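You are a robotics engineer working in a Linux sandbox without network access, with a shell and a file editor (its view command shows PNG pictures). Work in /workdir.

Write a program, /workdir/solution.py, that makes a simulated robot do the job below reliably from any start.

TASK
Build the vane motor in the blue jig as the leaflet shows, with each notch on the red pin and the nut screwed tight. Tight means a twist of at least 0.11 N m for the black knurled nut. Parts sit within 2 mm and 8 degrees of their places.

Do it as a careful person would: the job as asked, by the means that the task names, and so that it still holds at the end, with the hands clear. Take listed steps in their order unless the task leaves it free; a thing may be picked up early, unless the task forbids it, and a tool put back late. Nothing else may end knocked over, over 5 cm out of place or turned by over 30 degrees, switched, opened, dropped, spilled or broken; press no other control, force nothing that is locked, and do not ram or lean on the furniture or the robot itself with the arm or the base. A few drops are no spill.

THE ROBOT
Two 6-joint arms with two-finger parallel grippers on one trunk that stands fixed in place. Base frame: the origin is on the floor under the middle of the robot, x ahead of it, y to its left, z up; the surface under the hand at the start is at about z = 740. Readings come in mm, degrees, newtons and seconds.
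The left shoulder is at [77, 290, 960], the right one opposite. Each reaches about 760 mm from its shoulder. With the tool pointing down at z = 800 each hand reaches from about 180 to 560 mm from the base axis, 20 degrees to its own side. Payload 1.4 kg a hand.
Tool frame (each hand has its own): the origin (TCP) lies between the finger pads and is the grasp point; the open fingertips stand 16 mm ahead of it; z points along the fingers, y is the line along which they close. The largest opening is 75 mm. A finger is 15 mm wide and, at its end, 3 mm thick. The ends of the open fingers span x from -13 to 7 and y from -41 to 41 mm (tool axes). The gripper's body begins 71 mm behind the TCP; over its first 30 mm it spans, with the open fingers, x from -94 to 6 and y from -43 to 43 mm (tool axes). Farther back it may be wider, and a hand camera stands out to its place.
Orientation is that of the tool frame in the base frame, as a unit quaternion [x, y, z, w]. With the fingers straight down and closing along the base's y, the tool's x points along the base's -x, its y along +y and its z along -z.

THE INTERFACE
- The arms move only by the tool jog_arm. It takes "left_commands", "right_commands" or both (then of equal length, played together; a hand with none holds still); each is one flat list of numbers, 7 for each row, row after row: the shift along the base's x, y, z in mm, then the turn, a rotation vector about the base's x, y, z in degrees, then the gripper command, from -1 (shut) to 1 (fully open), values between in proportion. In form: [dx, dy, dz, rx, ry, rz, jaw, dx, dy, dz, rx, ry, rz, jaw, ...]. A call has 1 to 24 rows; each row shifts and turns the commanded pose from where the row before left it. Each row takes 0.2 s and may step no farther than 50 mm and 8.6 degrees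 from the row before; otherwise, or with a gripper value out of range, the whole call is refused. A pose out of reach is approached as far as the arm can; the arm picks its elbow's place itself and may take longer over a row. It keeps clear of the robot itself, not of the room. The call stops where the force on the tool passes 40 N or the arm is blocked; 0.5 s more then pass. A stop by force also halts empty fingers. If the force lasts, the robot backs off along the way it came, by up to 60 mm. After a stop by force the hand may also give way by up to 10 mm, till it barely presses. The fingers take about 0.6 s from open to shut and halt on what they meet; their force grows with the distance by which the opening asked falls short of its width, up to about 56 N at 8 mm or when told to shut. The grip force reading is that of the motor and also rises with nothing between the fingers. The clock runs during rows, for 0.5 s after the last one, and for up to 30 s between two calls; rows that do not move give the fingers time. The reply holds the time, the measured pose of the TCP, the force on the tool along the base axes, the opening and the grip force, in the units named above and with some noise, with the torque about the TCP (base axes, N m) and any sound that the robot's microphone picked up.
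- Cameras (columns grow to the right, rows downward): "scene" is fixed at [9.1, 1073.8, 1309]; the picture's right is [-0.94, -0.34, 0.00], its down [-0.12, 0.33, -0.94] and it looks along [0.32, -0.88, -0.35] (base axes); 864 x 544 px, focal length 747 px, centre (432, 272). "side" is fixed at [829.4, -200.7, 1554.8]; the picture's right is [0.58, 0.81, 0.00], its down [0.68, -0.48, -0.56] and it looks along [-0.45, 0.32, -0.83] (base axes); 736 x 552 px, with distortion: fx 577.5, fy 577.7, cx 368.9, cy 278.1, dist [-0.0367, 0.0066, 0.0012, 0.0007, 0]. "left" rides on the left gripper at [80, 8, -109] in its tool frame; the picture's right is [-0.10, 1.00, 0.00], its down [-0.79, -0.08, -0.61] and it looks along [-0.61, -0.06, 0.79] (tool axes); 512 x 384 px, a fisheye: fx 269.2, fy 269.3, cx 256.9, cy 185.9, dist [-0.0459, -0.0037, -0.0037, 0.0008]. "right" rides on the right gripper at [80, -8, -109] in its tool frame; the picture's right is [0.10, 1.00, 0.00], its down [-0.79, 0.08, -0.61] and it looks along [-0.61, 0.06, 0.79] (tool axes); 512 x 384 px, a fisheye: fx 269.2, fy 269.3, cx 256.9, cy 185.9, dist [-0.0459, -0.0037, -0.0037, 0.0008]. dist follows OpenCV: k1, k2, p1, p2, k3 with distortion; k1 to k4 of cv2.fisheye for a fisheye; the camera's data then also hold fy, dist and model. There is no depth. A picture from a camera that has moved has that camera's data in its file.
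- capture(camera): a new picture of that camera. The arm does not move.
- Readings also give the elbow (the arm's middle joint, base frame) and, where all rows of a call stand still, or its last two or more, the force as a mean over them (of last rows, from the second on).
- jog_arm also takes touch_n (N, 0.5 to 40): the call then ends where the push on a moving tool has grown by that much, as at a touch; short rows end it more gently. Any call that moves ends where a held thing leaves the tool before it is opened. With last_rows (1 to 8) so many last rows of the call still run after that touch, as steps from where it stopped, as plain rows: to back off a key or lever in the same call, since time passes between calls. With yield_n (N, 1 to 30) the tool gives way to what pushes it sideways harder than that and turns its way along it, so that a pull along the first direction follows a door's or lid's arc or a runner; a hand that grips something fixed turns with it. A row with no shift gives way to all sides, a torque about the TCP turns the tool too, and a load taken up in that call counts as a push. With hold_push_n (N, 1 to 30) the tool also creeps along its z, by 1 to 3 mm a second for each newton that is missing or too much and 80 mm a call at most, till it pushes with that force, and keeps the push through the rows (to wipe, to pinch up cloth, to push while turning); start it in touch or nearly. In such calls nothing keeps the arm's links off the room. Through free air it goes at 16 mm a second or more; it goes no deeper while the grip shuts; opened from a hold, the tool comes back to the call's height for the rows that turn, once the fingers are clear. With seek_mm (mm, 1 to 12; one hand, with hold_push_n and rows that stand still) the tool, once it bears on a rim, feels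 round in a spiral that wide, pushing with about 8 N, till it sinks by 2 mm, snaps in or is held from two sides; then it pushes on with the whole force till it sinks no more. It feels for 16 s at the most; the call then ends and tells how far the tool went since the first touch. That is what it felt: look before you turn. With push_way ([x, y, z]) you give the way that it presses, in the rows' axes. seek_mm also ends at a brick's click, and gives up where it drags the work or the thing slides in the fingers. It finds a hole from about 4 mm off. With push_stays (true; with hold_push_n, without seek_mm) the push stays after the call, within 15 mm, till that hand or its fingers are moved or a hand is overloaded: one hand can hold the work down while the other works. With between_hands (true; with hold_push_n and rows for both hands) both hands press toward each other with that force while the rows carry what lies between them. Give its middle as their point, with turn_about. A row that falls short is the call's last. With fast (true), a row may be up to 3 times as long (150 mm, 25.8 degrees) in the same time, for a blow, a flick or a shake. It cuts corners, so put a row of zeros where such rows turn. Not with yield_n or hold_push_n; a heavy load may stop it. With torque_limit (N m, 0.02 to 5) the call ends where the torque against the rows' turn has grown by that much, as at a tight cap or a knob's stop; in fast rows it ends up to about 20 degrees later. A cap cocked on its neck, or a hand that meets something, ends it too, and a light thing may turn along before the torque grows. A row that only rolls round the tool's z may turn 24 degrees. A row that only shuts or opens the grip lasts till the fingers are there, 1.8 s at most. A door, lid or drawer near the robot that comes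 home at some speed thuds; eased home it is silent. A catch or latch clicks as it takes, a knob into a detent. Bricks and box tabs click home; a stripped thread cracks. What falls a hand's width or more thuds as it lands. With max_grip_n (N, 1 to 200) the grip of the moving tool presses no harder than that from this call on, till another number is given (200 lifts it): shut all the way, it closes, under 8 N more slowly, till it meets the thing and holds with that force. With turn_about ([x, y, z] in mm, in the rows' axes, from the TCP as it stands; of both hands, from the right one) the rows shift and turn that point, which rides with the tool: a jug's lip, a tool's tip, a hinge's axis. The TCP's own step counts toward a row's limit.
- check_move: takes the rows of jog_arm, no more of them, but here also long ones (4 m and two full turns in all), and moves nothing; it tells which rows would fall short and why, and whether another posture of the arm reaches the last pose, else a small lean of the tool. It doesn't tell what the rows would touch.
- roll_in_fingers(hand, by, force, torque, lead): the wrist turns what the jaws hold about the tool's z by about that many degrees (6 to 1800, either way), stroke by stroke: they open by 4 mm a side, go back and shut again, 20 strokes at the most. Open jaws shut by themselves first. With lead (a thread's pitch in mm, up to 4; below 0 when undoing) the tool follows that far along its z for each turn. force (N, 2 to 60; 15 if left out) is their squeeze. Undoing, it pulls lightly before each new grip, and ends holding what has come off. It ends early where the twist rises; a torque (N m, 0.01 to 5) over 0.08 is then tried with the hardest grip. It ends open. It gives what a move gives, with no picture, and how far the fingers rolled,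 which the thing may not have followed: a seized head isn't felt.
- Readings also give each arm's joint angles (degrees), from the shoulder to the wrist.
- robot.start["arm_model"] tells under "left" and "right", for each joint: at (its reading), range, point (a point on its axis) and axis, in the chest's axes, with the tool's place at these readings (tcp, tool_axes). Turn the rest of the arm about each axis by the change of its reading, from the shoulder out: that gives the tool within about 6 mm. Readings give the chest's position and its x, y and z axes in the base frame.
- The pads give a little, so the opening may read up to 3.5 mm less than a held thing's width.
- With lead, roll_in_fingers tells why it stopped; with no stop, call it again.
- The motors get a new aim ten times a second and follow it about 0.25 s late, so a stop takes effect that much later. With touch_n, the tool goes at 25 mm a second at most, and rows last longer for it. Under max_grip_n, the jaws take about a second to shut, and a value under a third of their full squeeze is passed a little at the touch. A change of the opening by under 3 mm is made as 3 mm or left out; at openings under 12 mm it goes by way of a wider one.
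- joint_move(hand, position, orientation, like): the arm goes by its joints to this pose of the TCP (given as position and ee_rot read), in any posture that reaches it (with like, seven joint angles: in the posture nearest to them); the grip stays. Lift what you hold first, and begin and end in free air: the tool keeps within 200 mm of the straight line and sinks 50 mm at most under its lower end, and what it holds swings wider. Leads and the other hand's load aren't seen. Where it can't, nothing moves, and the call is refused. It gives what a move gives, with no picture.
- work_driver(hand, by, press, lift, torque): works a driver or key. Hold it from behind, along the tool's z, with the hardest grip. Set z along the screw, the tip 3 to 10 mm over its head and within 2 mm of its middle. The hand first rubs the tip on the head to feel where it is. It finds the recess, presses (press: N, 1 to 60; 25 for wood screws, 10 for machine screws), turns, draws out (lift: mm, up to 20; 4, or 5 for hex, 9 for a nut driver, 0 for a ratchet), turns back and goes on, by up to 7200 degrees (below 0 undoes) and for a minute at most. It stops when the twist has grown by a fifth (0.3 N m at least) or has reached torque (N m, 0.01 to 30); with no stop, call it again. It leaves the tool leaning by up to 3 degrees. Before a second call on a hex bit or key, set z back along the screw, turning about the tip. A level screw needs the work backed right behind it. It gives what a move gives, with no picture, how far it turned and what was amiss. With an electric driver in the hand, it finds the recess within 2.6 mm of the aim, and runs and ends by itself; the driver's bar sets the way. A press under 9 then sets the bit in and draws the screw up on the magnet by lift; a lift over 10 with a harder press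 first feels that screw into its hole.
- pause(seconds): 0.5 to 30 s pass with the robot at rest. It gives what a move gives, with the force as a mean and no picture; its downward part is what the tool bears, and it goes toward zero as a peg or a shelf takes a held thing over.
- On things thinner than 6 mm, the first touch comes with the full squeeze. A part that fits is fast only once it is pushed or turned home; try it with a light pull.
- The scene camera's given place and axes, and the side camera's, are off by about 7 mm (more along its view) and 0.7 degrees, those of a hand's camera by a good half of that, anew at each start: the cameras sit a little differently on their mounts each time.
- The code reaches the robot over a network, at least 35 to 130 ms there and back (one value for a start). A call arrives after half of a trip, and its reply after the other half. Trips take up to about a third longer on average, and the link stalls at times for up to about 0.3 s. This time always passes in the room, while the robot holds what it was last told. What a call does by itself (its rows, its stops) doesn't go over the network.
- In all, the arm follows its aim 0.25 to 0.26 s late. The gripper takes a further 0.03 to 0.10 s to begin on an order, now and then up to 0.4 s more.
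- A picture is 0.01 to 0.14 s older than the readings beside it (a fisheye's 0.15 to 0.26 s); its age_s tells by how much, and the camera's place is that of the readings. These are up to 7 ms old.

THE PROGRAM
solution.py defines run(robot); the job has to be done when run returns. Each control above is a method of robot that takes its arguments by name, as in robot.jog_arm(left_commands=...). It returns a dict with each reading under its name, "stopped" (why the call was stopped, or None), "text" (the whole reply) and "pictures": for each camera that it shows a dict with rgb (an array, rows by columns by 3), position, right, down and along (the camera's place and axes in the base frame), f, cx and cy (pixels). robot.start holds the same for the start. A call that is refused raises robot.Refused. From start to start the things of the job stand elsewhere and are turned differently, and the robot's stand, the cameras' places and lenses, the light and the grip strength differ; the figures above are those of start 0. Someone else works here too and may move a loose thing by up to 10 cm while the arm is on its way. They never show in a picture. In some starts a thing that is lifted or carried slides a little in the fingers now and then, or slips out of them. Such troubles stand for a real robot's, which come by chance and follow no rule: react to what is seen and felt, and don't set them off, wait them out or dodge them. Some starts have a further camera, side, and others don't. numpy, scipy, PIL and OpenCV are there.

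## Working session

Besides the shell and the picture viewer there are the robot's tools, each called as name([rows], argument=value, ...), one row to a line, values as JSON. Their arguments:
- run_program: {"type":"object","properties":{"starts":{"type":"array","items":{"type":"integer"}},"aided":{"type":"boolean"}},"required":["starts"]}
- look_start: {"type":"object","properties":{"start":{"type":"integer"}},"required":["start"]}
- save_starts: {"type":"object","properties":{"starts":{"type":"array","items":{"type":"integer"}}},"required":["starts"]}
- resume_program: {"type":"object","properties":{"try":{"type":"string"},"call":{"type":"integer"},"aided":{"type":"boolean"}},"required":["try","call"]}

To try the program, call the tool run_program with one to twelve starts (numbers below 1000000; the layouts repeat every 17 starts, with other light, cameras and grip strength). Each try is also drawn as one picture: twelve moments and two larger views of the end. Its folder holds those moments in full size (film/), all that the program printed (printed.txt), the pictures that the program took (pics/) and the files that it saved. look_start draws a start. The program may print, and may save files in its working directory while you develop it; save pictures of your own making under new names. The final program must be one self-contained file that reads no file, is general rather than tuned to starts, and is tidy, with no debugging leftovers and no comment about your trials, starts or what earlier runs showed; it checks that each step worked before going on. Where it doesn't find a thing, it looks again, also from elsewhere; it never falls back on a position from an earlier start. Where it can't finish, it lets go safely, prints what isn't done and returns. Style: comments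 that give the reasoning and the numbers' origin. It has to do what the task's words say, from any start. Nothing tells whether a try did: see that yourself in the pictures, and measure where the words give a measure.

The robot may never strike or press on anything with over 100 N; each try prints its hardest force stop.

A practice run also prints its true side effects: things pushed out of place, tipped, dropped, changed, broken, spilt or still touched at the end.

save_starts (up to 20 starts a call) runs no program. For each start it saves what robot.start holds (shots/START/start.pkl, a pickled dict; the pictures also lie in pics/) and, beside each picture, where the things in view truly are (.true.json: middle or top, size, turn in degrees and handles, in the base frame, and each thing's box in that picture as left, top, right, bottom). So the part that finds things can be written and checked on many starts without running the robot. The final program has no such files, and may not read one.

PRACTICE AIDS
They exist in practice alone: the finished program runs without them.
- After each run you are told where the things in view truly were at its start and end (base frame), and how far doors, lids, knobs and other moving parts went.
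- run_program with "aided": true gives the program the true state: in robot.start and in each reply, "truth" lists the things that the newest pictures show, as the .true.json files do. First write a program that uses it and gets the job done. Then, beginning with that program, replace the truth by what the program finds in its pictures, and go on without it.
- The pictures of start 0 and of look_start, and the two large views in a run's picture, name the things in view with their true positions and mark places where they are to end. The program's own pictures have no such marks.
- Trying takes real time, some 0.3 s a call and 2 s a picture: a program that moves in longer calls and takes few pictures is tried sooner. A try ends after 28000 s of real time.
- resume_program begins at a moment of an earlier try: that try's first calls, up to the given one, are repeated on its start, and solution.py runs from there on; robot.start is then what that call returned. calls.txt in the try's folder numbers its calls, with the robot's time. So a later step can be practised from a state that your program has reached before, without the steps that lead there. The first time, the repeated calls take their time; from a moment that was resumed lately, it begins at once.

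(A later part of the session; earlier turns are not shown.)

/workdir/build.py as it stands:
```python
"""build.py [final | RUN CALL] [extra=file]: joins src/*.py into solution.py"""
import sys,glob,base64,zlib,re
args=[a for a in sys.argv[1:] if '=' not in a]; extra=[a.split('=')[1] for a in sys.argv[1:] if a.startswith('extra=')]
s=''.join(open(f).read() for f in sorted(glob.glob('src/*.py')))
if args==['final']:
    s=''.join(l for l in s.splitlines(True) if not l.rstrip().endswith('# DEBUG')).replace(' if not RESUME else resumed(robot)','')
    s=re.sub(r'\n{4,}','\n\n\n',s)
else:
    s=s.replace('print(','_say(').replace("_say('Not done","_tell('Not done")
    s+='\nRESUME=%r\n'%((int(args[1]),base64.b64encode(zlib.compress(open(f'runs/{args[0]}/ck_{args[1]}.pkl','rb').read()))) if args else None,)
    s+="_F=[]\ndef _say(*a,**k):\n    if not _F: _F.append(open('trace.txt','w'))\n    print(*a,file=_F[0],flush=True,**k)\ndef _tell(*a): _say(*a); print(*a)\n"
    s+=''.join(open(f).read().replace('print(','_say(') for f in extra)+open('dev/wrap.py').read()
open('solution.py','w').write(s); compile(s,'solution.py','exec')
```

```bash
cd /workdir && wc -l src/*.py dev/*.py build.py && ls runs
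```

```text
   285 src/a_geometry.py
   170 src/b_vision.py
   234 src/c_arm.py
   178 src/d_bench.py
    96 src/e_plan.py
   146 src/f_survey.py
   206 src/g_job.py
    63 dev/eng.py
    45 dev/exp1.py
    30 dev/exp2.py
    16 dev/exp3.py
    27 dev/expbase.py
   122 dev/geo.py
    31 dev/kin.py
    26 dev/off.py
    16 dev/ov.py
    80 dev/sfm.py
    25 dev/t1.py
    30 dev/t10.py
    40 dev/t11.py
    14 dev/t12.py
    22 dev/t13.py
    33 dev/t14.py
    11 dev/t15.py
    10 dev/t2.py
    43 dev/t3.py
    29 dev/t4.py
    20 dev/t5.py
    28 dev/t6.py
    16 dev/t7.py
    18 dev/t8.py
    14 dev/t9.py
    38 dev/wrap.py
    13 build.py
  2175 total
002_start0
003_start0
003_start5
004_start0
004_start5
005_start0
006_start0
006_start1
006_start10
006_start12
006_start2
006_start4
```

```bash
cd /workdir && cat src/a_geometry.py
```

```text
"""Builds the vane motor in the blue jig, part by part, as the leaflet shows.

The arms are soft and their readings are degrees off, while the parts fit
within half a millimetre. So every thing is located by fitting the edges of its
model to the hand cameras' pictures, each arm is calibrated on the fixed jig,
and the last tenths of a millimetre are left to light contact.

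Lengths are in mm. Poses are 4 x 4 matrices. Angles are in radians, except for
yaws, leans and the constants, which are in degrees.
"""
import itertools

import cv2
import numpy as np

TABLE = 740.0  # height of the bench top, as the task gives it
UP = np.array([0.0, 0.0, 1.0])


class Trouble(Exception):
    """A step did not work; the text says what was seen or felt."""


# ---------------------------------------------------------------- poses

def rotation(vector):
    return cv2.Rodrigues(np.array(vector, float))[0]


def rotation_vector(matrix):
    return cv2.Rodrigues(np.array(matrix, float))[0].ravel()


def pose(position=(0, 0, 0), axes=None):
    result = np.eye(4)
    result[:3, 3] = position
    if axes is not None:
        result[:3, :3] = axes
    return result


def upright(x, y, z, yaw=0.0):
    return pose((x, y, z), rotation(UP * np.radians(yaw)))


def inverse(frame):
    return pose(-frame[:3, 3] @ frame[:3, :3], frame[:3, :3].T)


def carry(frame, points):
    return np.asarray(points) @ frame[:3, :3].T + frame[:3, 3]


def moved(frame, twist):
    """The frame shifted by twist[:3] and turned about its origin by twist[3:]."""
    return pose(frame[:3, 3] + twist[:3], rotation(twist[3:]) @ frame[:3, :3])


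def raised(frame, height):
    return pose(UP * height) @ frame


def gap(start, end):
    """The twist that moves one frame onto another."""
    return np.r_[end[:3, 3] - start[:3, 3], rotation_vector(end[:3, :3] @ start[:3, :3].T)]


def lever(offset):
    """Turns a twist about one point into the twist about a point that lies at this offset."""
    result = np.eye(6)
    result[:3, 3:] = np.cross(np.eye(3), offset).T
    return result


def yaw_of(frame):
    return np.degrees(np.arctan2(frame[1, 0] - frame[0, 1], frame[0, 0] + frame[1, 1]))


def tilt_of(frame):
    return np.degrees(np.arccos(np.clip(frame[2, 2], -1, 1)))


def wrapped(degrees, period=360):
    return (degrees + period / 2) % period - period / 2


def ramp(value, low, high):
    """0 at low and beyond, 1 at high and beyond."""
    return np.clip((value - low) / (high - low), 0, 1)


def apart(first, second):
    """Level distance between two frames."""
    return np.linalg.norm(first[:2, 3] - second[:2, 3])


def tool_axes(yaw, lean):
    """Fingers down with their wide side toward yaw, the tips swung forward by lean."""
    return (rotation(UP * np.radians(yaw)) @ np.diag([-1.0, 1, -1])
            @ rotation([0, -np.radians(lean), 0]))


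def spread(shift, turn):
    """Six standard deviations of a pose, from millimetres and degrees."""
    return np.r_[np.ones(3) * shift, np.ones(3) * np.radians(turn)]


# ---------------------------------------------------------------- models of the things

SPACING = 1.6  # between samples on an edge: 3 pixels at the fingertips


class Prism:
    """An upright column, round (size is a radius) or square-cornered (two sides)."""

    def __init__(self, size, foot, top, at=(0, 0), mode='add'):
        self.round = np.isscalar(size)
        self.half = size if self.round else np.array(size) / 2
        self.foot, self.top, self.at, self.mode = foot, top, np.array(at, float), mode

    def holds(self, points):
        x, y, z = points[:, 0] - self.at[0], points[:, 1] - self.at[1], points[:, 2]
        if self.round:
            within = x * x + y * y < self.half ** 2
        else:
            within = (np.abs(x) < self.half[0]) & (np.abs(y) < self.half[1])
        return within & (z > self.foot) & (z < self.top)

    def levels(self):
        """Heights at which upright edges are sampled; too short ones are left out."""
        count = int((self.top - self.foot) / SPACING)
        return np.linspace(self.foot, self.top, count + 2)[1:-1] if count > 2 else []

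    def edges(self):
        """Rows of a point and the normals of the two faces that meet in it."""
        if self.round:
            angles = np.linspace(0, 2 * np.pi, int(2 * np.pi * self.half / SPACING) + 4, False)
            rim = [(self.half * n, n) for n in np.c_[np.cos(angles), np.sin(angles)]]
        else:
            rim = [(self.half * (side * n + along * n[::-1]), side * n)
                   for n in np.eye(2) for side in (1, -1)
                   for along in np.linspace(-1, 1, int(2 * self.half @ n[::-1] / SPACING) + 3)[1:-1]]
        rows = [[*(xy + self.at), z, *n, 0, *UP] for z in (self.foot, self.top) for xy, n in rim]
        if not self.round:
            rows += [[*(self.half * [x, y] + self.at), z, 1, 0, 0, 0, 1, 0]
                     for x in (1, -1) for y in (1, -1) for z in self.levels()]
        return np.array(rows)


class Shape:
    """A thing made of prisms, with its foot at z = 0 and any notch toward +x."""

    def __init__(self, name, *prisms):
        self.name, self.prisms = name, prisms
        rows = [prism.edges() for prism in prisms]
        source = np.repeat(np.arange(len(rows)), [len(row) for row in rows])
        points, first, second = np.split(np.concatenate(rows), 3, axis=1)
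        self.low, self.high = points.min(0) - 0.1, points.max(0) + 0.1
        # A real edge has matter in one or three of the four quarters round it.
        quarters = sum(self.holds(points + 0.05 * (a * first + b * second)).astype(int)
                       for a in (1, -1) for b in (1, -1))
        painted = np.array([p.mode == 'paint' for p in prisms])[source] & (quarters == 2)
        real = (quarters % 2 == 1) | (painted & ~self.holds(points + 0.05 * UP))
        self.points, self.tangents = points[real], np.cross(second, first)[real]
        self.source = source[real]
        self.radius = np.linalg.norm(self.points[:, :2], axis=1).max()
        # The outline is what shows from straight above, and so from most sides.
        self.outline = (self.tangents[:, 2] == 0) & (self.points[:, 2] > 1)
        for way in ([0.1, 0, 1], [-0.1, 0, 1], [0, 0.1, 1], [0, -0.1, 1]):
            self.outline &= ~self.hides(self.points, 1e4 * np.array(way))

    def holds(self, points):
        result = ((points > self.low) & (points < self.high)).all(-1)
        near, solid = points[result], np.zeros(result.sum(), bool)
        for prism in self.prisms:
            if prism.mode != 'paint':
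                solid[prism.holds(near)] = prism.mode == 'add'
        result[result] = solid
        return result

    def covers(self, points, margin=0.0):
        """Which points lie under or over the shape, or within the margin of that."""
        xy, result = points[..., :2], False
        for prism in self.prisms:
            if prism.mode == 'add' and prism.round:
                result |= np.linalg.norm(xy - prism.at, axis=-1) < prism.half + margin
            elif prism.mode == 'add':
                result |= (np.abs(xy - prism.at) < prism.half + margin).all(-1)
        return result

    def hides(self, points, eye):
        """Which points (in this shape's frame) it hides from the eye."""
        rays = eye - points
        rays /= np.linalg.norm(rays, axis=1)[:, None]
        steps = np.r_[0.3, 1, np.arange(2, 110, 1.7)]
        return self.holds(points[:, None] + rays[:, None] * steps[:, None]).any(1)

    def seen_from(self, eye):
        """Points, tangents and prism numbers of the edges and silhouettes in view."""
        rows = [np.c_[self.points, self.tangents, self.source]]
        for number, prism in enumerate(self.prisms):
            if prism.round and prism.mode == 'add':
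                way = eye[:2] - prism.at
                opening = np.arccos(min(1, prism.half / np.linalg.norm(way)))
                for angle in np.arctan2(way[1], way[0]) + np.array([opening, -opening]):
                    xy = prism.at + prism.half * np.array([np.cos(angle), np.sin(angle)])
                    rows += [[[*xy, z, *UP, number]] for z in prism.levels()]
        rows = np.concatenate(rows)
        rows = rows[~self.hides(rows[:, :3], eye)]
        return rows[:, :3], rows[:, 3:6], rows[:, 6]


# The sizes were measured by fitting these models to pictures from many sides.
RED_PIN = (27.74, 0)
JIG = Shape(
    'jig', Prism((89, 89), 0, 5.7), Prism((133, 23), 0, 4.7),
    Prism(4.15, 4.7, 7.4, (57, 0)), Prism(4.15, 4.7, 7.4, (-57, 0)), Prism(39.7, 5.7, 23.7),
    Prism(15.6, 19.5, 23.7, mode='cut'), Prism((9.5, 9.5), 8, 19.5, mode='cut'),
    Prism(2.3, 23.7, 64, RED_PIN),
    Prism(2.42, 23.7, 64, (-24.26, 20.55)), Prism(2.42, 23.7, 64, (-24.26, -20.55)))
BEARING = Shape('bearing', Prism(14, 0, 8), Prism(6.5, 0, 8, mode='cut'),
                Prism(11.8, 0, 8, mode='paint'), Prism(8.4, 0, 8, mode='paint'))
LOWER_PLATE = Shape('lower plate', Prism(29, 0, 10), Prism(7, 0, 10, mode='cut'),
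                    Prism((8, 6.1), 0, 10, (28.6, 0), 'cut'))
UPPER_PLATE = Shape('upper plate', *LOWER_PLATE.prisms, Prism(15.6, 6, 10, mode='cut'))
CYLINDER = Shape('cylinder', Prism(29, 0, 24), Prism(22.4, 0, 24, (-2, 0), 'cut'),
                 Prism((8, 6.1), 0, 24, (28.6, 0), 'cut'))
ROTOR = Shape(
    'rotor', Prism(19.7, 26.2, 49.5),
    *(Prism((14, 4.8), 26.2, 49.5, (x, 0), 'cut') for x in (16.2, -16.2)),
    *(Prism((4.8, 14), 26.2, 49.5, (0, y), 'cut') for y in (16.2, -16.2)),
    Prism(5.9, 49.5, 62.5), Prism(3.8, 62.5, 76), Prism(5.9, 12, 26.2), Prism((8, 8), 0, 12))
VANE = Shape('vane', Prism((10, 4), 0, 23))
NUT = Shape('nut', Prism(13.4, 5.5, 16), Prism(11.1, 0, 5.5), Prism(3.7, 0, 16, mode='cut'))
HOLDER = Shape('holder', Prism((192, 48), 0, 10.7), Prism((48, 48), 0, 32.7, (72, 0)),
               Prism(6.5, 10, 32.7, (72, 0), 'cut'))
VANE_SEATS = [upright(-80 + 34 * k, 0, 4, 90) for k in range(4)]  # in the holder's frame


class Thing:
    """A shape and where it is believed to be."""

    def __init__(self, shape, frame):
        self.shape, self.frame = shape, frame


class Fingers:
    """The gripper at one opening, in the tool frame, as measured in its own pictures."""

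    DEPTHS = [-16, 0, 8, 12, 20, 35, 52]                 # behind the TCP
    THICK = [2.8, 5.6, 6.9, 7.7, 11.05, 17.2, 24.5]
    BACK = [-6, -21, -29, -33, -41, -60, -96]            # the wide side's edge
    FRONT = 7                                            # the flat side, toward the camera

    def __init__(self, opening):
        self.half = opening / 2

    def corners(self, side):
        return np.array([[x, side * (self.half + y), -depth]
                         for depth, thick, back in zip(self.DEPTHS, self.THICK, self.BACK)
                         for x, y in ((self.FRONT, 0), (self.FRONT, thick), (back, 0))])

    def clearance(self, points):
        """About how far the nearest of the points is from fingers, body and camera."""
        x, y, depth = points[:, 0], np.abs(points[:, 1]) - self.half, -points[:, 2]
        finger = np.max([x - self.FRONT, 0.7 * (np.interp(depth, self.DEPTHS, self.BACK) - x),
                         -y, y - np.interp(depth, self.DEPTHS, self.THICK), -16 - depth], axis=0)
        body = np.max([50 - depth, x - 10, -98 - x, y + self.half - 65], axis=0)
        camera = (np.abs((points - [87, 0, -118]) @ rotation([0, -0.66, 0])) - [24, 26, 14]).max(1)
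        return min(finger.min(), body.min(), camera.min())

    def seen_from(self, eye):
        """The silhouettes: the flat side's outer edge, the inner face's far edge, the tip."""
        rows = []
        for side in (1, -1):
            outer = np.arange(-14.5, 42, 1.5)
            outer = np.c_[0 * outer + self.FRONT,
                          side * (self.half + np.interp(outer, self.DEPTHS, self.THICK)), -outer]
            inner = np.linspace([-12, side * (self.half + 0.7), 11], [-40, side * (self.half + 0.7), -30], 25)
            tip = np.linspace([7, side * (self.half + 1.2), 16], [7, side * (self.half + 1.8), 16], 8)
            rows += [np.c_[line, np.gradient(line, axis=0)] for line in (outer, inner, tip)]
        rows = np.concatenate(rows)
        return rows[:, :3], rows[:, 3:] / np.linalg.norm(rows[:, 3:], axis=1)[:, None], 0 * rows[:, 0]
```

```bash
cd /workdir && cat src/b_vision.py src/c_arm.py
```

```text
# ---------------------------------------------------------------- pictures

def sample(image, pixels, kind=cv2.INTER_LINEAR):
    """The image at a two-dimensional array of pixel positions; zero outside it."""
    return cv2.remap(image, pixels.astype(np.float32), None, kind)


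def edge_field(image, blur):
    """Per pixel the cosine and sine of twice the gradient's angle, faded where it is weak."""
    smooth = cv2.GaussianBlur(image, (0, 0), blur)
    dx, dy = (cv2.Sobel(smooth, cv2.CV_32F, *order, scale=1 / 8) for order in ((1, 0), (0, 1)))
    xx, yy, xy = (dx * dx).sum(2), (dy * dy).sum(2), (dx * dy).sum(2)
    return np.dstack([xx - yy, 2 * xy]) / (xx + yy + 12)[..., None]


class Picture:
    """One picture of a hand camera. Its place follows the arm's newest calibration."""

    def __init__(self, arm, data):
        self.arm, self.lens = arm, data
        self.rgb = data['rgb'].astype(np.float32)
        self.joints = arm.solve(camera_frame(data) @ inverse(arm.mount), arm.joints)[0]
        self.fingers = Fingers(arm.opening)
        self.edges = edge_field(self.rgb, 0.9)
        self.free = self.free_part()
        self.locate()

    def locate(self):
        self.tool = self.arm.truly(self.joints)
        self.camera = self.tool @ self.arm.eye()

    def free_part(self):
        """1 where neither the gripper (all rows from 268 on) nor the lens's rim shows."""
        rows, columns = np.indices(self.rgb.shape[:2])
        hidden = (rows > 268) | (np.hypot(columns - self.lens['cx'], rows - self.lens['cy']) > 262)
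        hidden = hidden.astype(np.uint8)
        for side in (1, -1):
            corners = self.through_lens(carry(inverse(self.arm.eye()), self.fingers.corners(side)))
            for k in range(0, len(corners) - 3, 3):
                cv2.fillConvexPoly(hidden, cv2.convexHull(np.int32(corners[k:k + 6].round())), 1)
        hidden[[0, -1]] = hidden[:, [0, -1]] = 1
        return 1 - cv2.dilate(hidden, np.ones((5, 5))).astype(np.float32)

    def through_lens(self, points):
        radius = np.hypot(points[..., 0], points[..., 1]) + 1e-9
        angle = np.minimum(np.arctan2(radius, points[..., 2]), 1.4)
        scale = angle * np.polyval([*self.lens['dist'][::-1], 1], angle * angle) / radius
        return np.stack([self.lens['f'] * scale * points[..., 0] + self.lens['cx'],
                         self.lens['fy'] * scale * points[..., 1] + self.lens['cy']], -1)

    def project(self, points):
        return self.through_lens(carry(inverse(self.camera), points))

    def shows(self, points):
        return sample(self.free, self.project(points)[None])[0] > 0.9

    def colours(self, points):
        return sample(self.rgb, self.project(points)[None])[0]

    def across(self, points, tangents):
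        """Pixels of edge points, the edges' normals there, and the pixels per mm along them."""
        pixels = self.project(points)
        along = (self.project(points + 0.01 * tangents) - pixels) / 0.01
        length = np.linalg.norm(along, axis=1) + 1e-9
        return pixels, along[:, ::-1] * [1, -1] / length[:, None], length

    def nearest_edges(self, pixels, normals, reach):
        """How far along each normal the likeliest edge lies, and how strong it is."""
        steps = np.arange(-reach - 1, reach + 1.01, 0.5)
        line = pixels[:, None] + normals[:, None] * steps[:, None]
        profile = sum(sample(self.rgb, line + k * normals[:, None, ::-1] * [1, -1], cv2.INTER_CUBIC)
                      for k in (-1, 0, 1)) / 3
        change = (profile[:, 3:] - profile[:, :-3]) / 1.5
        slope = np.linalg.norm(change, axis=2)
        before, peak, after = slope[:, :-2], slope[:, 1:-1], slope[:, 2:]
        strength = np.where((peak > before) & (peak >= after) & (peak > 3.5), peak, 0)
        offset = steps[1:-4] + 0.75 + np.clip(
            0.25 * (before - after) / np.minimum(before - 2 * peak + after, -1e-6), -0.5, 0.5)
        # The lens spreads the brighter side over the darker one by up to a quarter pixel.
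        offset += 0.17 * np.sign(change.sum(2))[:, 1:-1] * np.minimum(strength / 40, 1.5)
        merit = strength / (strength + 10) * np.exp(-0.5 * (offset / (0.6 * reach)) ** 2)
        best = np.arange(len(pixels)), merit.argmax(1)
        return offset[best], strength[best]


def camera_frame(data):
    axes = np.array([data['right'], data['down'], data['along']]).T
    return pose(data['position'], rotation(rotation_vector(axes)))


def usable_edges(shape, frame, picture, blockers):
    """The shape's edge samples that nothing hides and no neighbouring edge blurs."""
    eye = picture.camera[:3, 3]
    points, tangents, source = shape.seen_from(carry(inverse(frame), eye))
    world = carry(frame, points)
    good = picture.shows(world) | isinstance(shape, Fingers)
    for thing in blockers:
        if good.any():
            local = inverse(thing.frame)
            good[good] = ~thing.shape.hides(carry(local, world[good]), carry(local, eye))
    pixels, normals, length = picture.across(world[good], tangents[good] @ frame[:3, :3].T)
    aside = np.abs(normals @ pixels.T - (normals * pixels).sum(1)[:, None])
    close = np.linalg.norm(pixels[:, None] - pixels, axis=2) ** 2 - aside ** 2 < 1.6 ** 2
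    good[good] = ~(close & (aside > 0.7) & (aside < 2.8)).any(1) & (length > 0.3)
    return points[good], tangents[good], source[good]


class Fit:
    """Pulls a shape from a guessed pose onto the edges in some pictures.

    doubt holds the guess's six standard deviations along the given axes. The
    results are frame, information (of the pictures alone, for one pixel of
    noise), count of samples, and support, the share of them that found an edge.
    """

    def __init__(self, shape, guess, pictures, doubt, axes=np.eye(3), blockers=(), reach=4):
        turn = np.kron(np.eye(2), axes)
        prior = turn @ np.diag(1 / doubt ** 2) @ turn.T
        self.frame = guess
        for number, pixels in enumerate((reach, reach, 3, 2, 2)):
            if number % 2 == 0:
                edges = [usable_edges(shape, self.frame, p, blockers) for p in pictures]
            rows = [self.measure(p, *e, pixels) for p, e in zip(pictures, edges) if len(e[0])]
            rows = np.concatenate(rows) if rows else np.zeros((0, 9))
            slopes, offset, strength, self.source = rows[:, :6], *rows[:, 6:].T
            twist = np.zeros(6)
            for width in (0.5 * pixels, 0.3 * pixels, 0.2 * pixels):
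                weight = strength / (strength + 15) / (1 + ((offset - slopes @ twist) / width) ** 2)
                self.information = slopes.T * weight @ slopes
                twist = np.linalg.solve(self.information + prior,
                                        slopes.T @ (weight * offset) + prior @ gap(self.frame, guess))
            self.frame = moved(self.frame, twist)
        self.found = (strength > 0) & (np.abs(offset - slopes @ twist) < 0.8)
        self.count = len(rows)
        self.support = self.found.sum() / (self.count + 5)

    def measure(self, picture, points, tangents, source, reach):
        world = carry(self.frame, points)
        pixels, normals, _ = picture.across(world, tangents @ self.frame[:3, :3].T)
        slopes = np.stack([((picture.project(world + 0.01 * way) - pixels) * normals).sum(1) / 0.01
                           for way in np.eye(3)], 1)
        return np.column_stack([slopes, np.cross(world - self.frame[:3, 3], slopes),
                                *picture.nearest_edges(pixels, normals, reach), source])

    def support_of(self, prism):
        own = self.source == prism
        return self.found[own].sum() / (own.sum() + 3)


def search(shape, guess, pictures, span, step, yaws=(0,), most=120):
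    """Poses round the guess, one for each yaw, the best match of the outline first."""
    line = np.linspace(-span, span, 2 * int(span / step) + 1)
    shifts = np.stack(np.meshgrid(line, line, [0]), -1).reshape(-1, 3)
    chosen = np.flatnonzero(shape.outline)[::shape.outline.sum() // most + 1]
    results = []
    for yaw in yaws:
        frame = guess @ upright(0, 0, 0, yaw)
        points = carry(frame, shape.points[chosen])
        match, count = 0, len(chosen) / 4  # a glimpse of a few samples is not a match
        for picture in pictures:
            x, y = picture.across(points, shape.tangents[chosen] @ frame[:3, :3].T)[1].T
            pixels = picture.project(points + shifts[:, None])
            free = sample(picture.free, pixels)
            agreement = (sample(picture.edges, pixels) * np.c_[x * x - y * y, 2 * x * y]).sum(2)
            match, count = match + (agreement * free).sum(1), count + free.sum(1)
        score = match / count
        results.append((score.max(), pose(shifts[score.argmax()]) @ frame))
    return [frame for _, frame in sorted(results, key=lambda result: -result[0])]


# ---------------------------------------------------------------- the arms

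JOINTS = [0, 1, 3, 4, 5, 6]  # of the seven that the robot lists, one is fixed
# How far each joint trails its aim when it comes to rest, measured by small steps.
TRAIL = np.radians([0.2, 0.9, 0.6, 0.5, 0.35, 0.4])
# A pulse of one row moves a joint only when it passes PULSE_START, then by 1/PULSE_GAIN of the rest.
PULSE_START = np.radians([0.3, 0.8, 0.5, 0.3, 0.1, 0.2])
PULSE_GAIN = np.array([5, 1.8, 2.5, 3.5, 4.5, 4])
STIFFNESS = np.array([80, 80, 80, 40, 10, 10]) * 1000.0  # N mm per radian, from the force readings
SAFE = TABLE + 100  # the tallest thing, the finished motor, stands 88 mm high
# An arm's unknown errors, in this order, and how large each tends to be.
OFFSET, SAG, BASE, EYE = slice(0, 6), slice(6, 12), slice(12, 15), slice(15, 21)
ERROR_SIZES = np.r_[np.radians([2.5] * 6), np.radians([0.01, 0.3, 0.3, 0.6, 0.6, 0.01]) / 100,
                    [8, 5, 5], spread(4, 0.4)]


class Arm:
    """One arm: its kinematics, its calibration and its moves, all made in joint angles."""

    def __init__(self, robot, hand):
        self.robot, self.hand = robot, hand
        self.side = 1 if hand == 'left' else -1
        start = robot.start
        model = start['arm_model'][hand]
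        chest = pose(start['chest position'], np.array(start['chest axes']).T)
        self.zero = np.radians(model['at'])[JOINTS]
        self.limits = np.radians(model['range'])[JOINTS].T
        self.pivots = carry(chest, model['point'])[JOINTS]
        axes = np.array(model['axis'])[JOINTS] @ chest[:3, :3].T
        self.axes = axes / np.linalg.norm(axes, axis=1)[:, None]
        self.home = chest @ pose(model['tcp'], rotation(rotation_vector(np.array(model['tool_axes']).T)))
        self.mount = inverse(self.home) @ camera_frame(start['pictures'][hand])
        self.errors = np.zeros(len(ERROR_SIZES))
        self.joints, self.aim = self.zero.copy(), self.zero.copy()
        self.bias = np.zeros(6)  # the aim's lead that holds the joints against unmodelled weight
        self.jaw = 1.0
        self.take(start)

    # ---- kinematics as the motors read it

    def chain(self, joints):
        """The tool's pose, and its twist for a unit turn of each joint."""
        frame, pivots, axes = np.eye(4), [], []
        for pivot, axis, angle in zip(self.pivots, self.axes, joints - self.zero):
            pivots.append(carry(frame, pivot))
            axes.append(frame[:3, :3] @ axis)
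            turn = rotation(axis * angle)
            frame = frame @ pose(pivot - turn @ pivot, turn)
        tool = frame @ self.home
        return tool, np.c_[np.cross(axes, tool[:3, 3] - pivots), axes].T

    def solve(self, frame, joints):
        """Joint angles for a pose, starting from the given ones, and whether they reach it."""
        weight = np.array([1, 1, 1, 200, 200, 200])
        for _ in range(20):
            tool, slopes = self.chain(joints)
            error, slopes = gap(tool, frame) * weight, slopes * weight[:, None]
            size = np.linalg.norm(error)
            if size < 0.01:
                return joints, True
            step = np.linalg.solve(slopes.T @ slopes + np.eye(6) * min(100, 5 * size), slopes.T @ error)
            joints = np.clip(joints + step * min(1, 0.6 / np.abs(step).max()), *self.limits)
        return joints, False

    # ---- kinematics as it truly is

    def levers(self, joints):
        """The lever of the hand's weight about each joint; the weight sits 100 mm behind the TCP."""
        tool, slopes = self.chain(joints)
        return -(slopes[:3] + np.cross(slopes[3:].T, -100 * tool[:3, 2]).T)[2]

    def true_joints(self, joints):
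        joints = joints + self.errors[OFFSET]
        return joints + self.errors[SAG] * self.levers(joints)

    def truly(self, joints):
        return pose(self.errors[BASE]) @ self.chain(self.true_joints(joints))[0]

    def eye(self):
        """The camera in the tool frame."""
        return moved(self.mount, self.errors[EYE])

    def tool(self):
        return self.truly(self.joints)

    def joints_for(self, frame, margin=0.0):
        """The readings at which the tool is truly there, or None if it cannot be.

        The elbow stays bent by 15 degrees: a straighter arm cannot be steered along its length.
        """
        way = frame[:2, 3] - self.pivots[0, :2]
        azimuth = np.degrees(np.arctan2(way[1], way[0]))
        yaw = yaw_of(frame @ np.diag([-1.0, 1, -1, 1]))
        if np.linalg.norm(way) > 720 or abs(wrapped(yaw - azimuth)) > 130:
            return None
        guess = np.radians([-self.side * azimuth, 40, 75, 60, 90, self.side * wrapped(yaw - azimuth)])
        joints, reached = self.solve(pose(-self.errors[BASE]) @ frame, guess)
        joints = joints - self.errors[SAG] * self.levers(joints) - self.errors[OFFSET]
        low = np.maximum(self.limits[0], np.radians([-180, -180, 15, -180, 0, -180]))
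        room = min((joints - low).min(), (self.limits[1] - joints).min())
        return joints if reached and room > np.radians(margin) else None

    def reaching(self, frame):
        """Like joints_for, but where the pose is too far or high the wrist comes toward the shoulder."""
        way = np.r_[frame[:2, 3] - self.pivots[0, :2], 0]
        axis = np.cross(way, UP) / np.linalg.norm(way)
        for tilt in np.radians(np.r_[0:6:0.5, 6:45:3]):
            joints = self.joints_for(moved(frame, np.r_[0, 0, 0, tilt * axis]), 1.0)
            if joints is not None:
                return joints
        raise Trouble(f'the {self.hand} arm cannot reach {frame[:3, 3].round()}')

    def slopes_at(self, point):
        """The twist of a point of the tool for a unit turn of each joint."""
        tool, slopes = self.chain(self.true_joints(self.joints))
        return lever(tool[:3, :3] @ point) @ slopes

    # ---- moves

    def take(self, reply):
        """Keeps the readings of a reply. The pose is steadier than the angles that it lists."""
        self.reply = reply
        x, y, z, w = reply[self.hand + '_ee_rot']
        way = np.array([x, y, z])
        turn = 2 * np.arctan2(np.linalg.norm(way), w) * way / np.linalg.norm(way)
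        listed = np.radians(reply[self.hand + '_joint angles'])[JOINTS]
        self.joints = self.solve(pose(reply[self.hand + '_position'], rotation(turn)), listed)[0]
        self.opening = reply[self.hand + '_grip_width']

    def send(self, aims, **options):
        """Plays joint aims, one for each row, as the steps of the pose that jog_arm takes."""
        for first in range(0, len(aims), 24):
            rows, last = [], self.chain(self.aim)[0]
            for aim in aims[first:first + 24]:
                self.aim = np.clip(aim, *self.limits)
                frame = self.chain(self.aim)[0]
                step, last = gap(last, frame), frame
                rows += [*step[:3], *np.degrees(step[3:]), self.jaw]
            self.take(self.robot.jog_arm(**{self.hand + '_commands': np.array(rows).tolist()}, **options))
            if self.reply['stopped'] or 'out of reach' in self.reply['text']:
                raise Trouble(f"the {self.hand} arm fell short ({self.reply['stopped']})")

    def glide(self, path, speed=150, rest=2):
        """Follows joint waypoints at up to speed (mm/s) and 35 degrees a second, easing in and out."""
        path = np.array([self.aim, *path])
        rows = []
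        for start, end in zip(path, path[1:]):
            twist = self.chain((start + end) / 2)[1] @ (end - start)
            rows.append(max(np.linalg.norm(twist[:3]) / (0.2 * speed),
                            np.degrees(np.linalg.norm(twist[3:])) / 7, 1e-3))
        marks = np.r_[0, np.cumsum(rows)]
        count = int(marks[-1] + 2) if marks[-1] < 4 else int(marks[-1] + 4)
        pace = np.minimum(np.minimum(np.arange(count) + 1, count - np.arange(count)), 3)
        at = np.cumsum(pace) / pace.sum() * marks[-1]
        aims = np.stack([np.interp(at, marks, column) for column in path.T], 1)
        self.send([*aims, *[path[-1]] * rest])

    def follow(self, path, speed=150):
        """Goes through joint waypoints, each joint's aim leading by what it trails."""
        path = np.array([self.joints, *path])
        steps = np.diff(path, axis=0)
        lead = self.bias + TRAIL * np.tanh(3 * steps / TRAIL)
        self.glide([path[0] + lead[0], *(path[1:] + lead)], speed)
        # A joint that was running at the end shows by its miss how far off its bias is.
        running = np.abs(steps[-1]) > 1.5 * TRAIL
        self.bias += 0.5 * running * np.clip(path[-1] - self.joints, -0.015, 0.015)

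    def line(self, goal, speed=80):
        """Moves the tool straight to a pose."""
        self.follow(self.straight(self.tool(), goal), speed)

    def straight(self, start, goal):
        twist = gap(start, goal)
        count = int(np.linalg.norm(twist[:3]) / 20) + 1
        return [self.reaching(moved(start, twist * (k + 1) / count)) for k in range(count)]

    def travel(self, goal, hang=0.0):
        """Goes up to the safe height, across by the joints and down. hang: of a load, under the tips."""
        level = SAFE + 18 + hang
        start = self.tool()
        over = raised(goal, max(0, level - goal[2, 3]))
        if apart(start, goal) < 12 and np.linalg.norm(gap(start, goal)[3:]) < 0.15:
            return self.line(goal)
        path = self.straight(start, raised(start, max(0, level - start[2, 3])))
        first, last = path[-1], self.reaching(over)
        for share in np.linspace(0, 1, 9)[1:]:
            joints = first + share * (last - first)
            between = self.truly(joints)
            path.append(joints if between[2, 3] > level - 3
                        else self.reaching(raised(between, level - between[2, 3])))
        self.follow(path + self.straight(over, goal) * int(over[2, 3] > goal[2, 3]))

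    def settle(self, goal, point=(0, 0, 16), within=(0.5, 0.8, 1.0), tries=10):
        """Taps the joints until a point of the tool is within (level mm, height mm, degrees) of its goal.

        Friction makes a slow push end in a jump of millimetres; a short pulse moves by tenths.
        """
        scale = 1 / spread(np.array(within)[[0, 0, 1]], within[2])
        # The shoulder and the elbow step least evenly, so the other joints do what they can.
        effort = np.diag(1 / np.radians([0.5, 0.3, 0.3, 0.6, 0.8, 1.5]) ** 2)
        for attempt in range(tries + 1):
            error = gap(self.tool() @ pose(point), goal @ pose(point)) * scale
            if max(np.hypot(*error[:2]), abs(error[2]), np.linalg.norm(error[3:])) < 1 or attempt == tries:
                print('      settle', attempt, (error / scale * [1, 1, 1, 57.3, 57.3, 57.3]).round(2), np.degrees(self.bias).round(1))  # DEBUG
                return attempt < tries
            slopes = self.slopes_at(point) * scale[:, None]
            step = np.linalg.solve(slopes.T @ slopes + effort, slopes.T @ error)
            wanted = self.joints + step
            pulse = PULSE_START * np.tanh(step / 0.001) + PULSE_GAIN * np.clip(step, -0.007, 0.007)
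            self.send([wanted + self.bias + pulse, wanted + self.bias, wanted + self.bias])
            LOG.notes.append(('pulse', step, pulse, wanted - self.joints))  # DEBUG
            self.bias += 0.25 * np.clip(wanted - self.joints, -0.005, 0.005)

    def pushing(self, force, point):
        """The lead of the joints' aims that makes a point of the tool push with this force (N)."""
        give = self.slopes_at(point)[:3].T @ force / STIFFNESS
        return self.bias + give + TRAIL * np.tanh(4 * give / TRAIL)

    def relax(self):
        """Takes all strain off the joints, so that nothing jumps when the fingers open."""
        self.send([self.joints + self.bias] * 2)

    def set_jaw(self, opening):
        """Sets the opening for the next rows; the 75 mm span the command's range in proportion."""
        self.jaw = opening / 37.5 - 1

    def grip(self, opening):
        self.set_jaw(opening)
        self.send([self.aim] * 4)

    def look(self):
        return Picture(self, self.robot.capture(camera=self.hand)['pictures'][self.hand])
```

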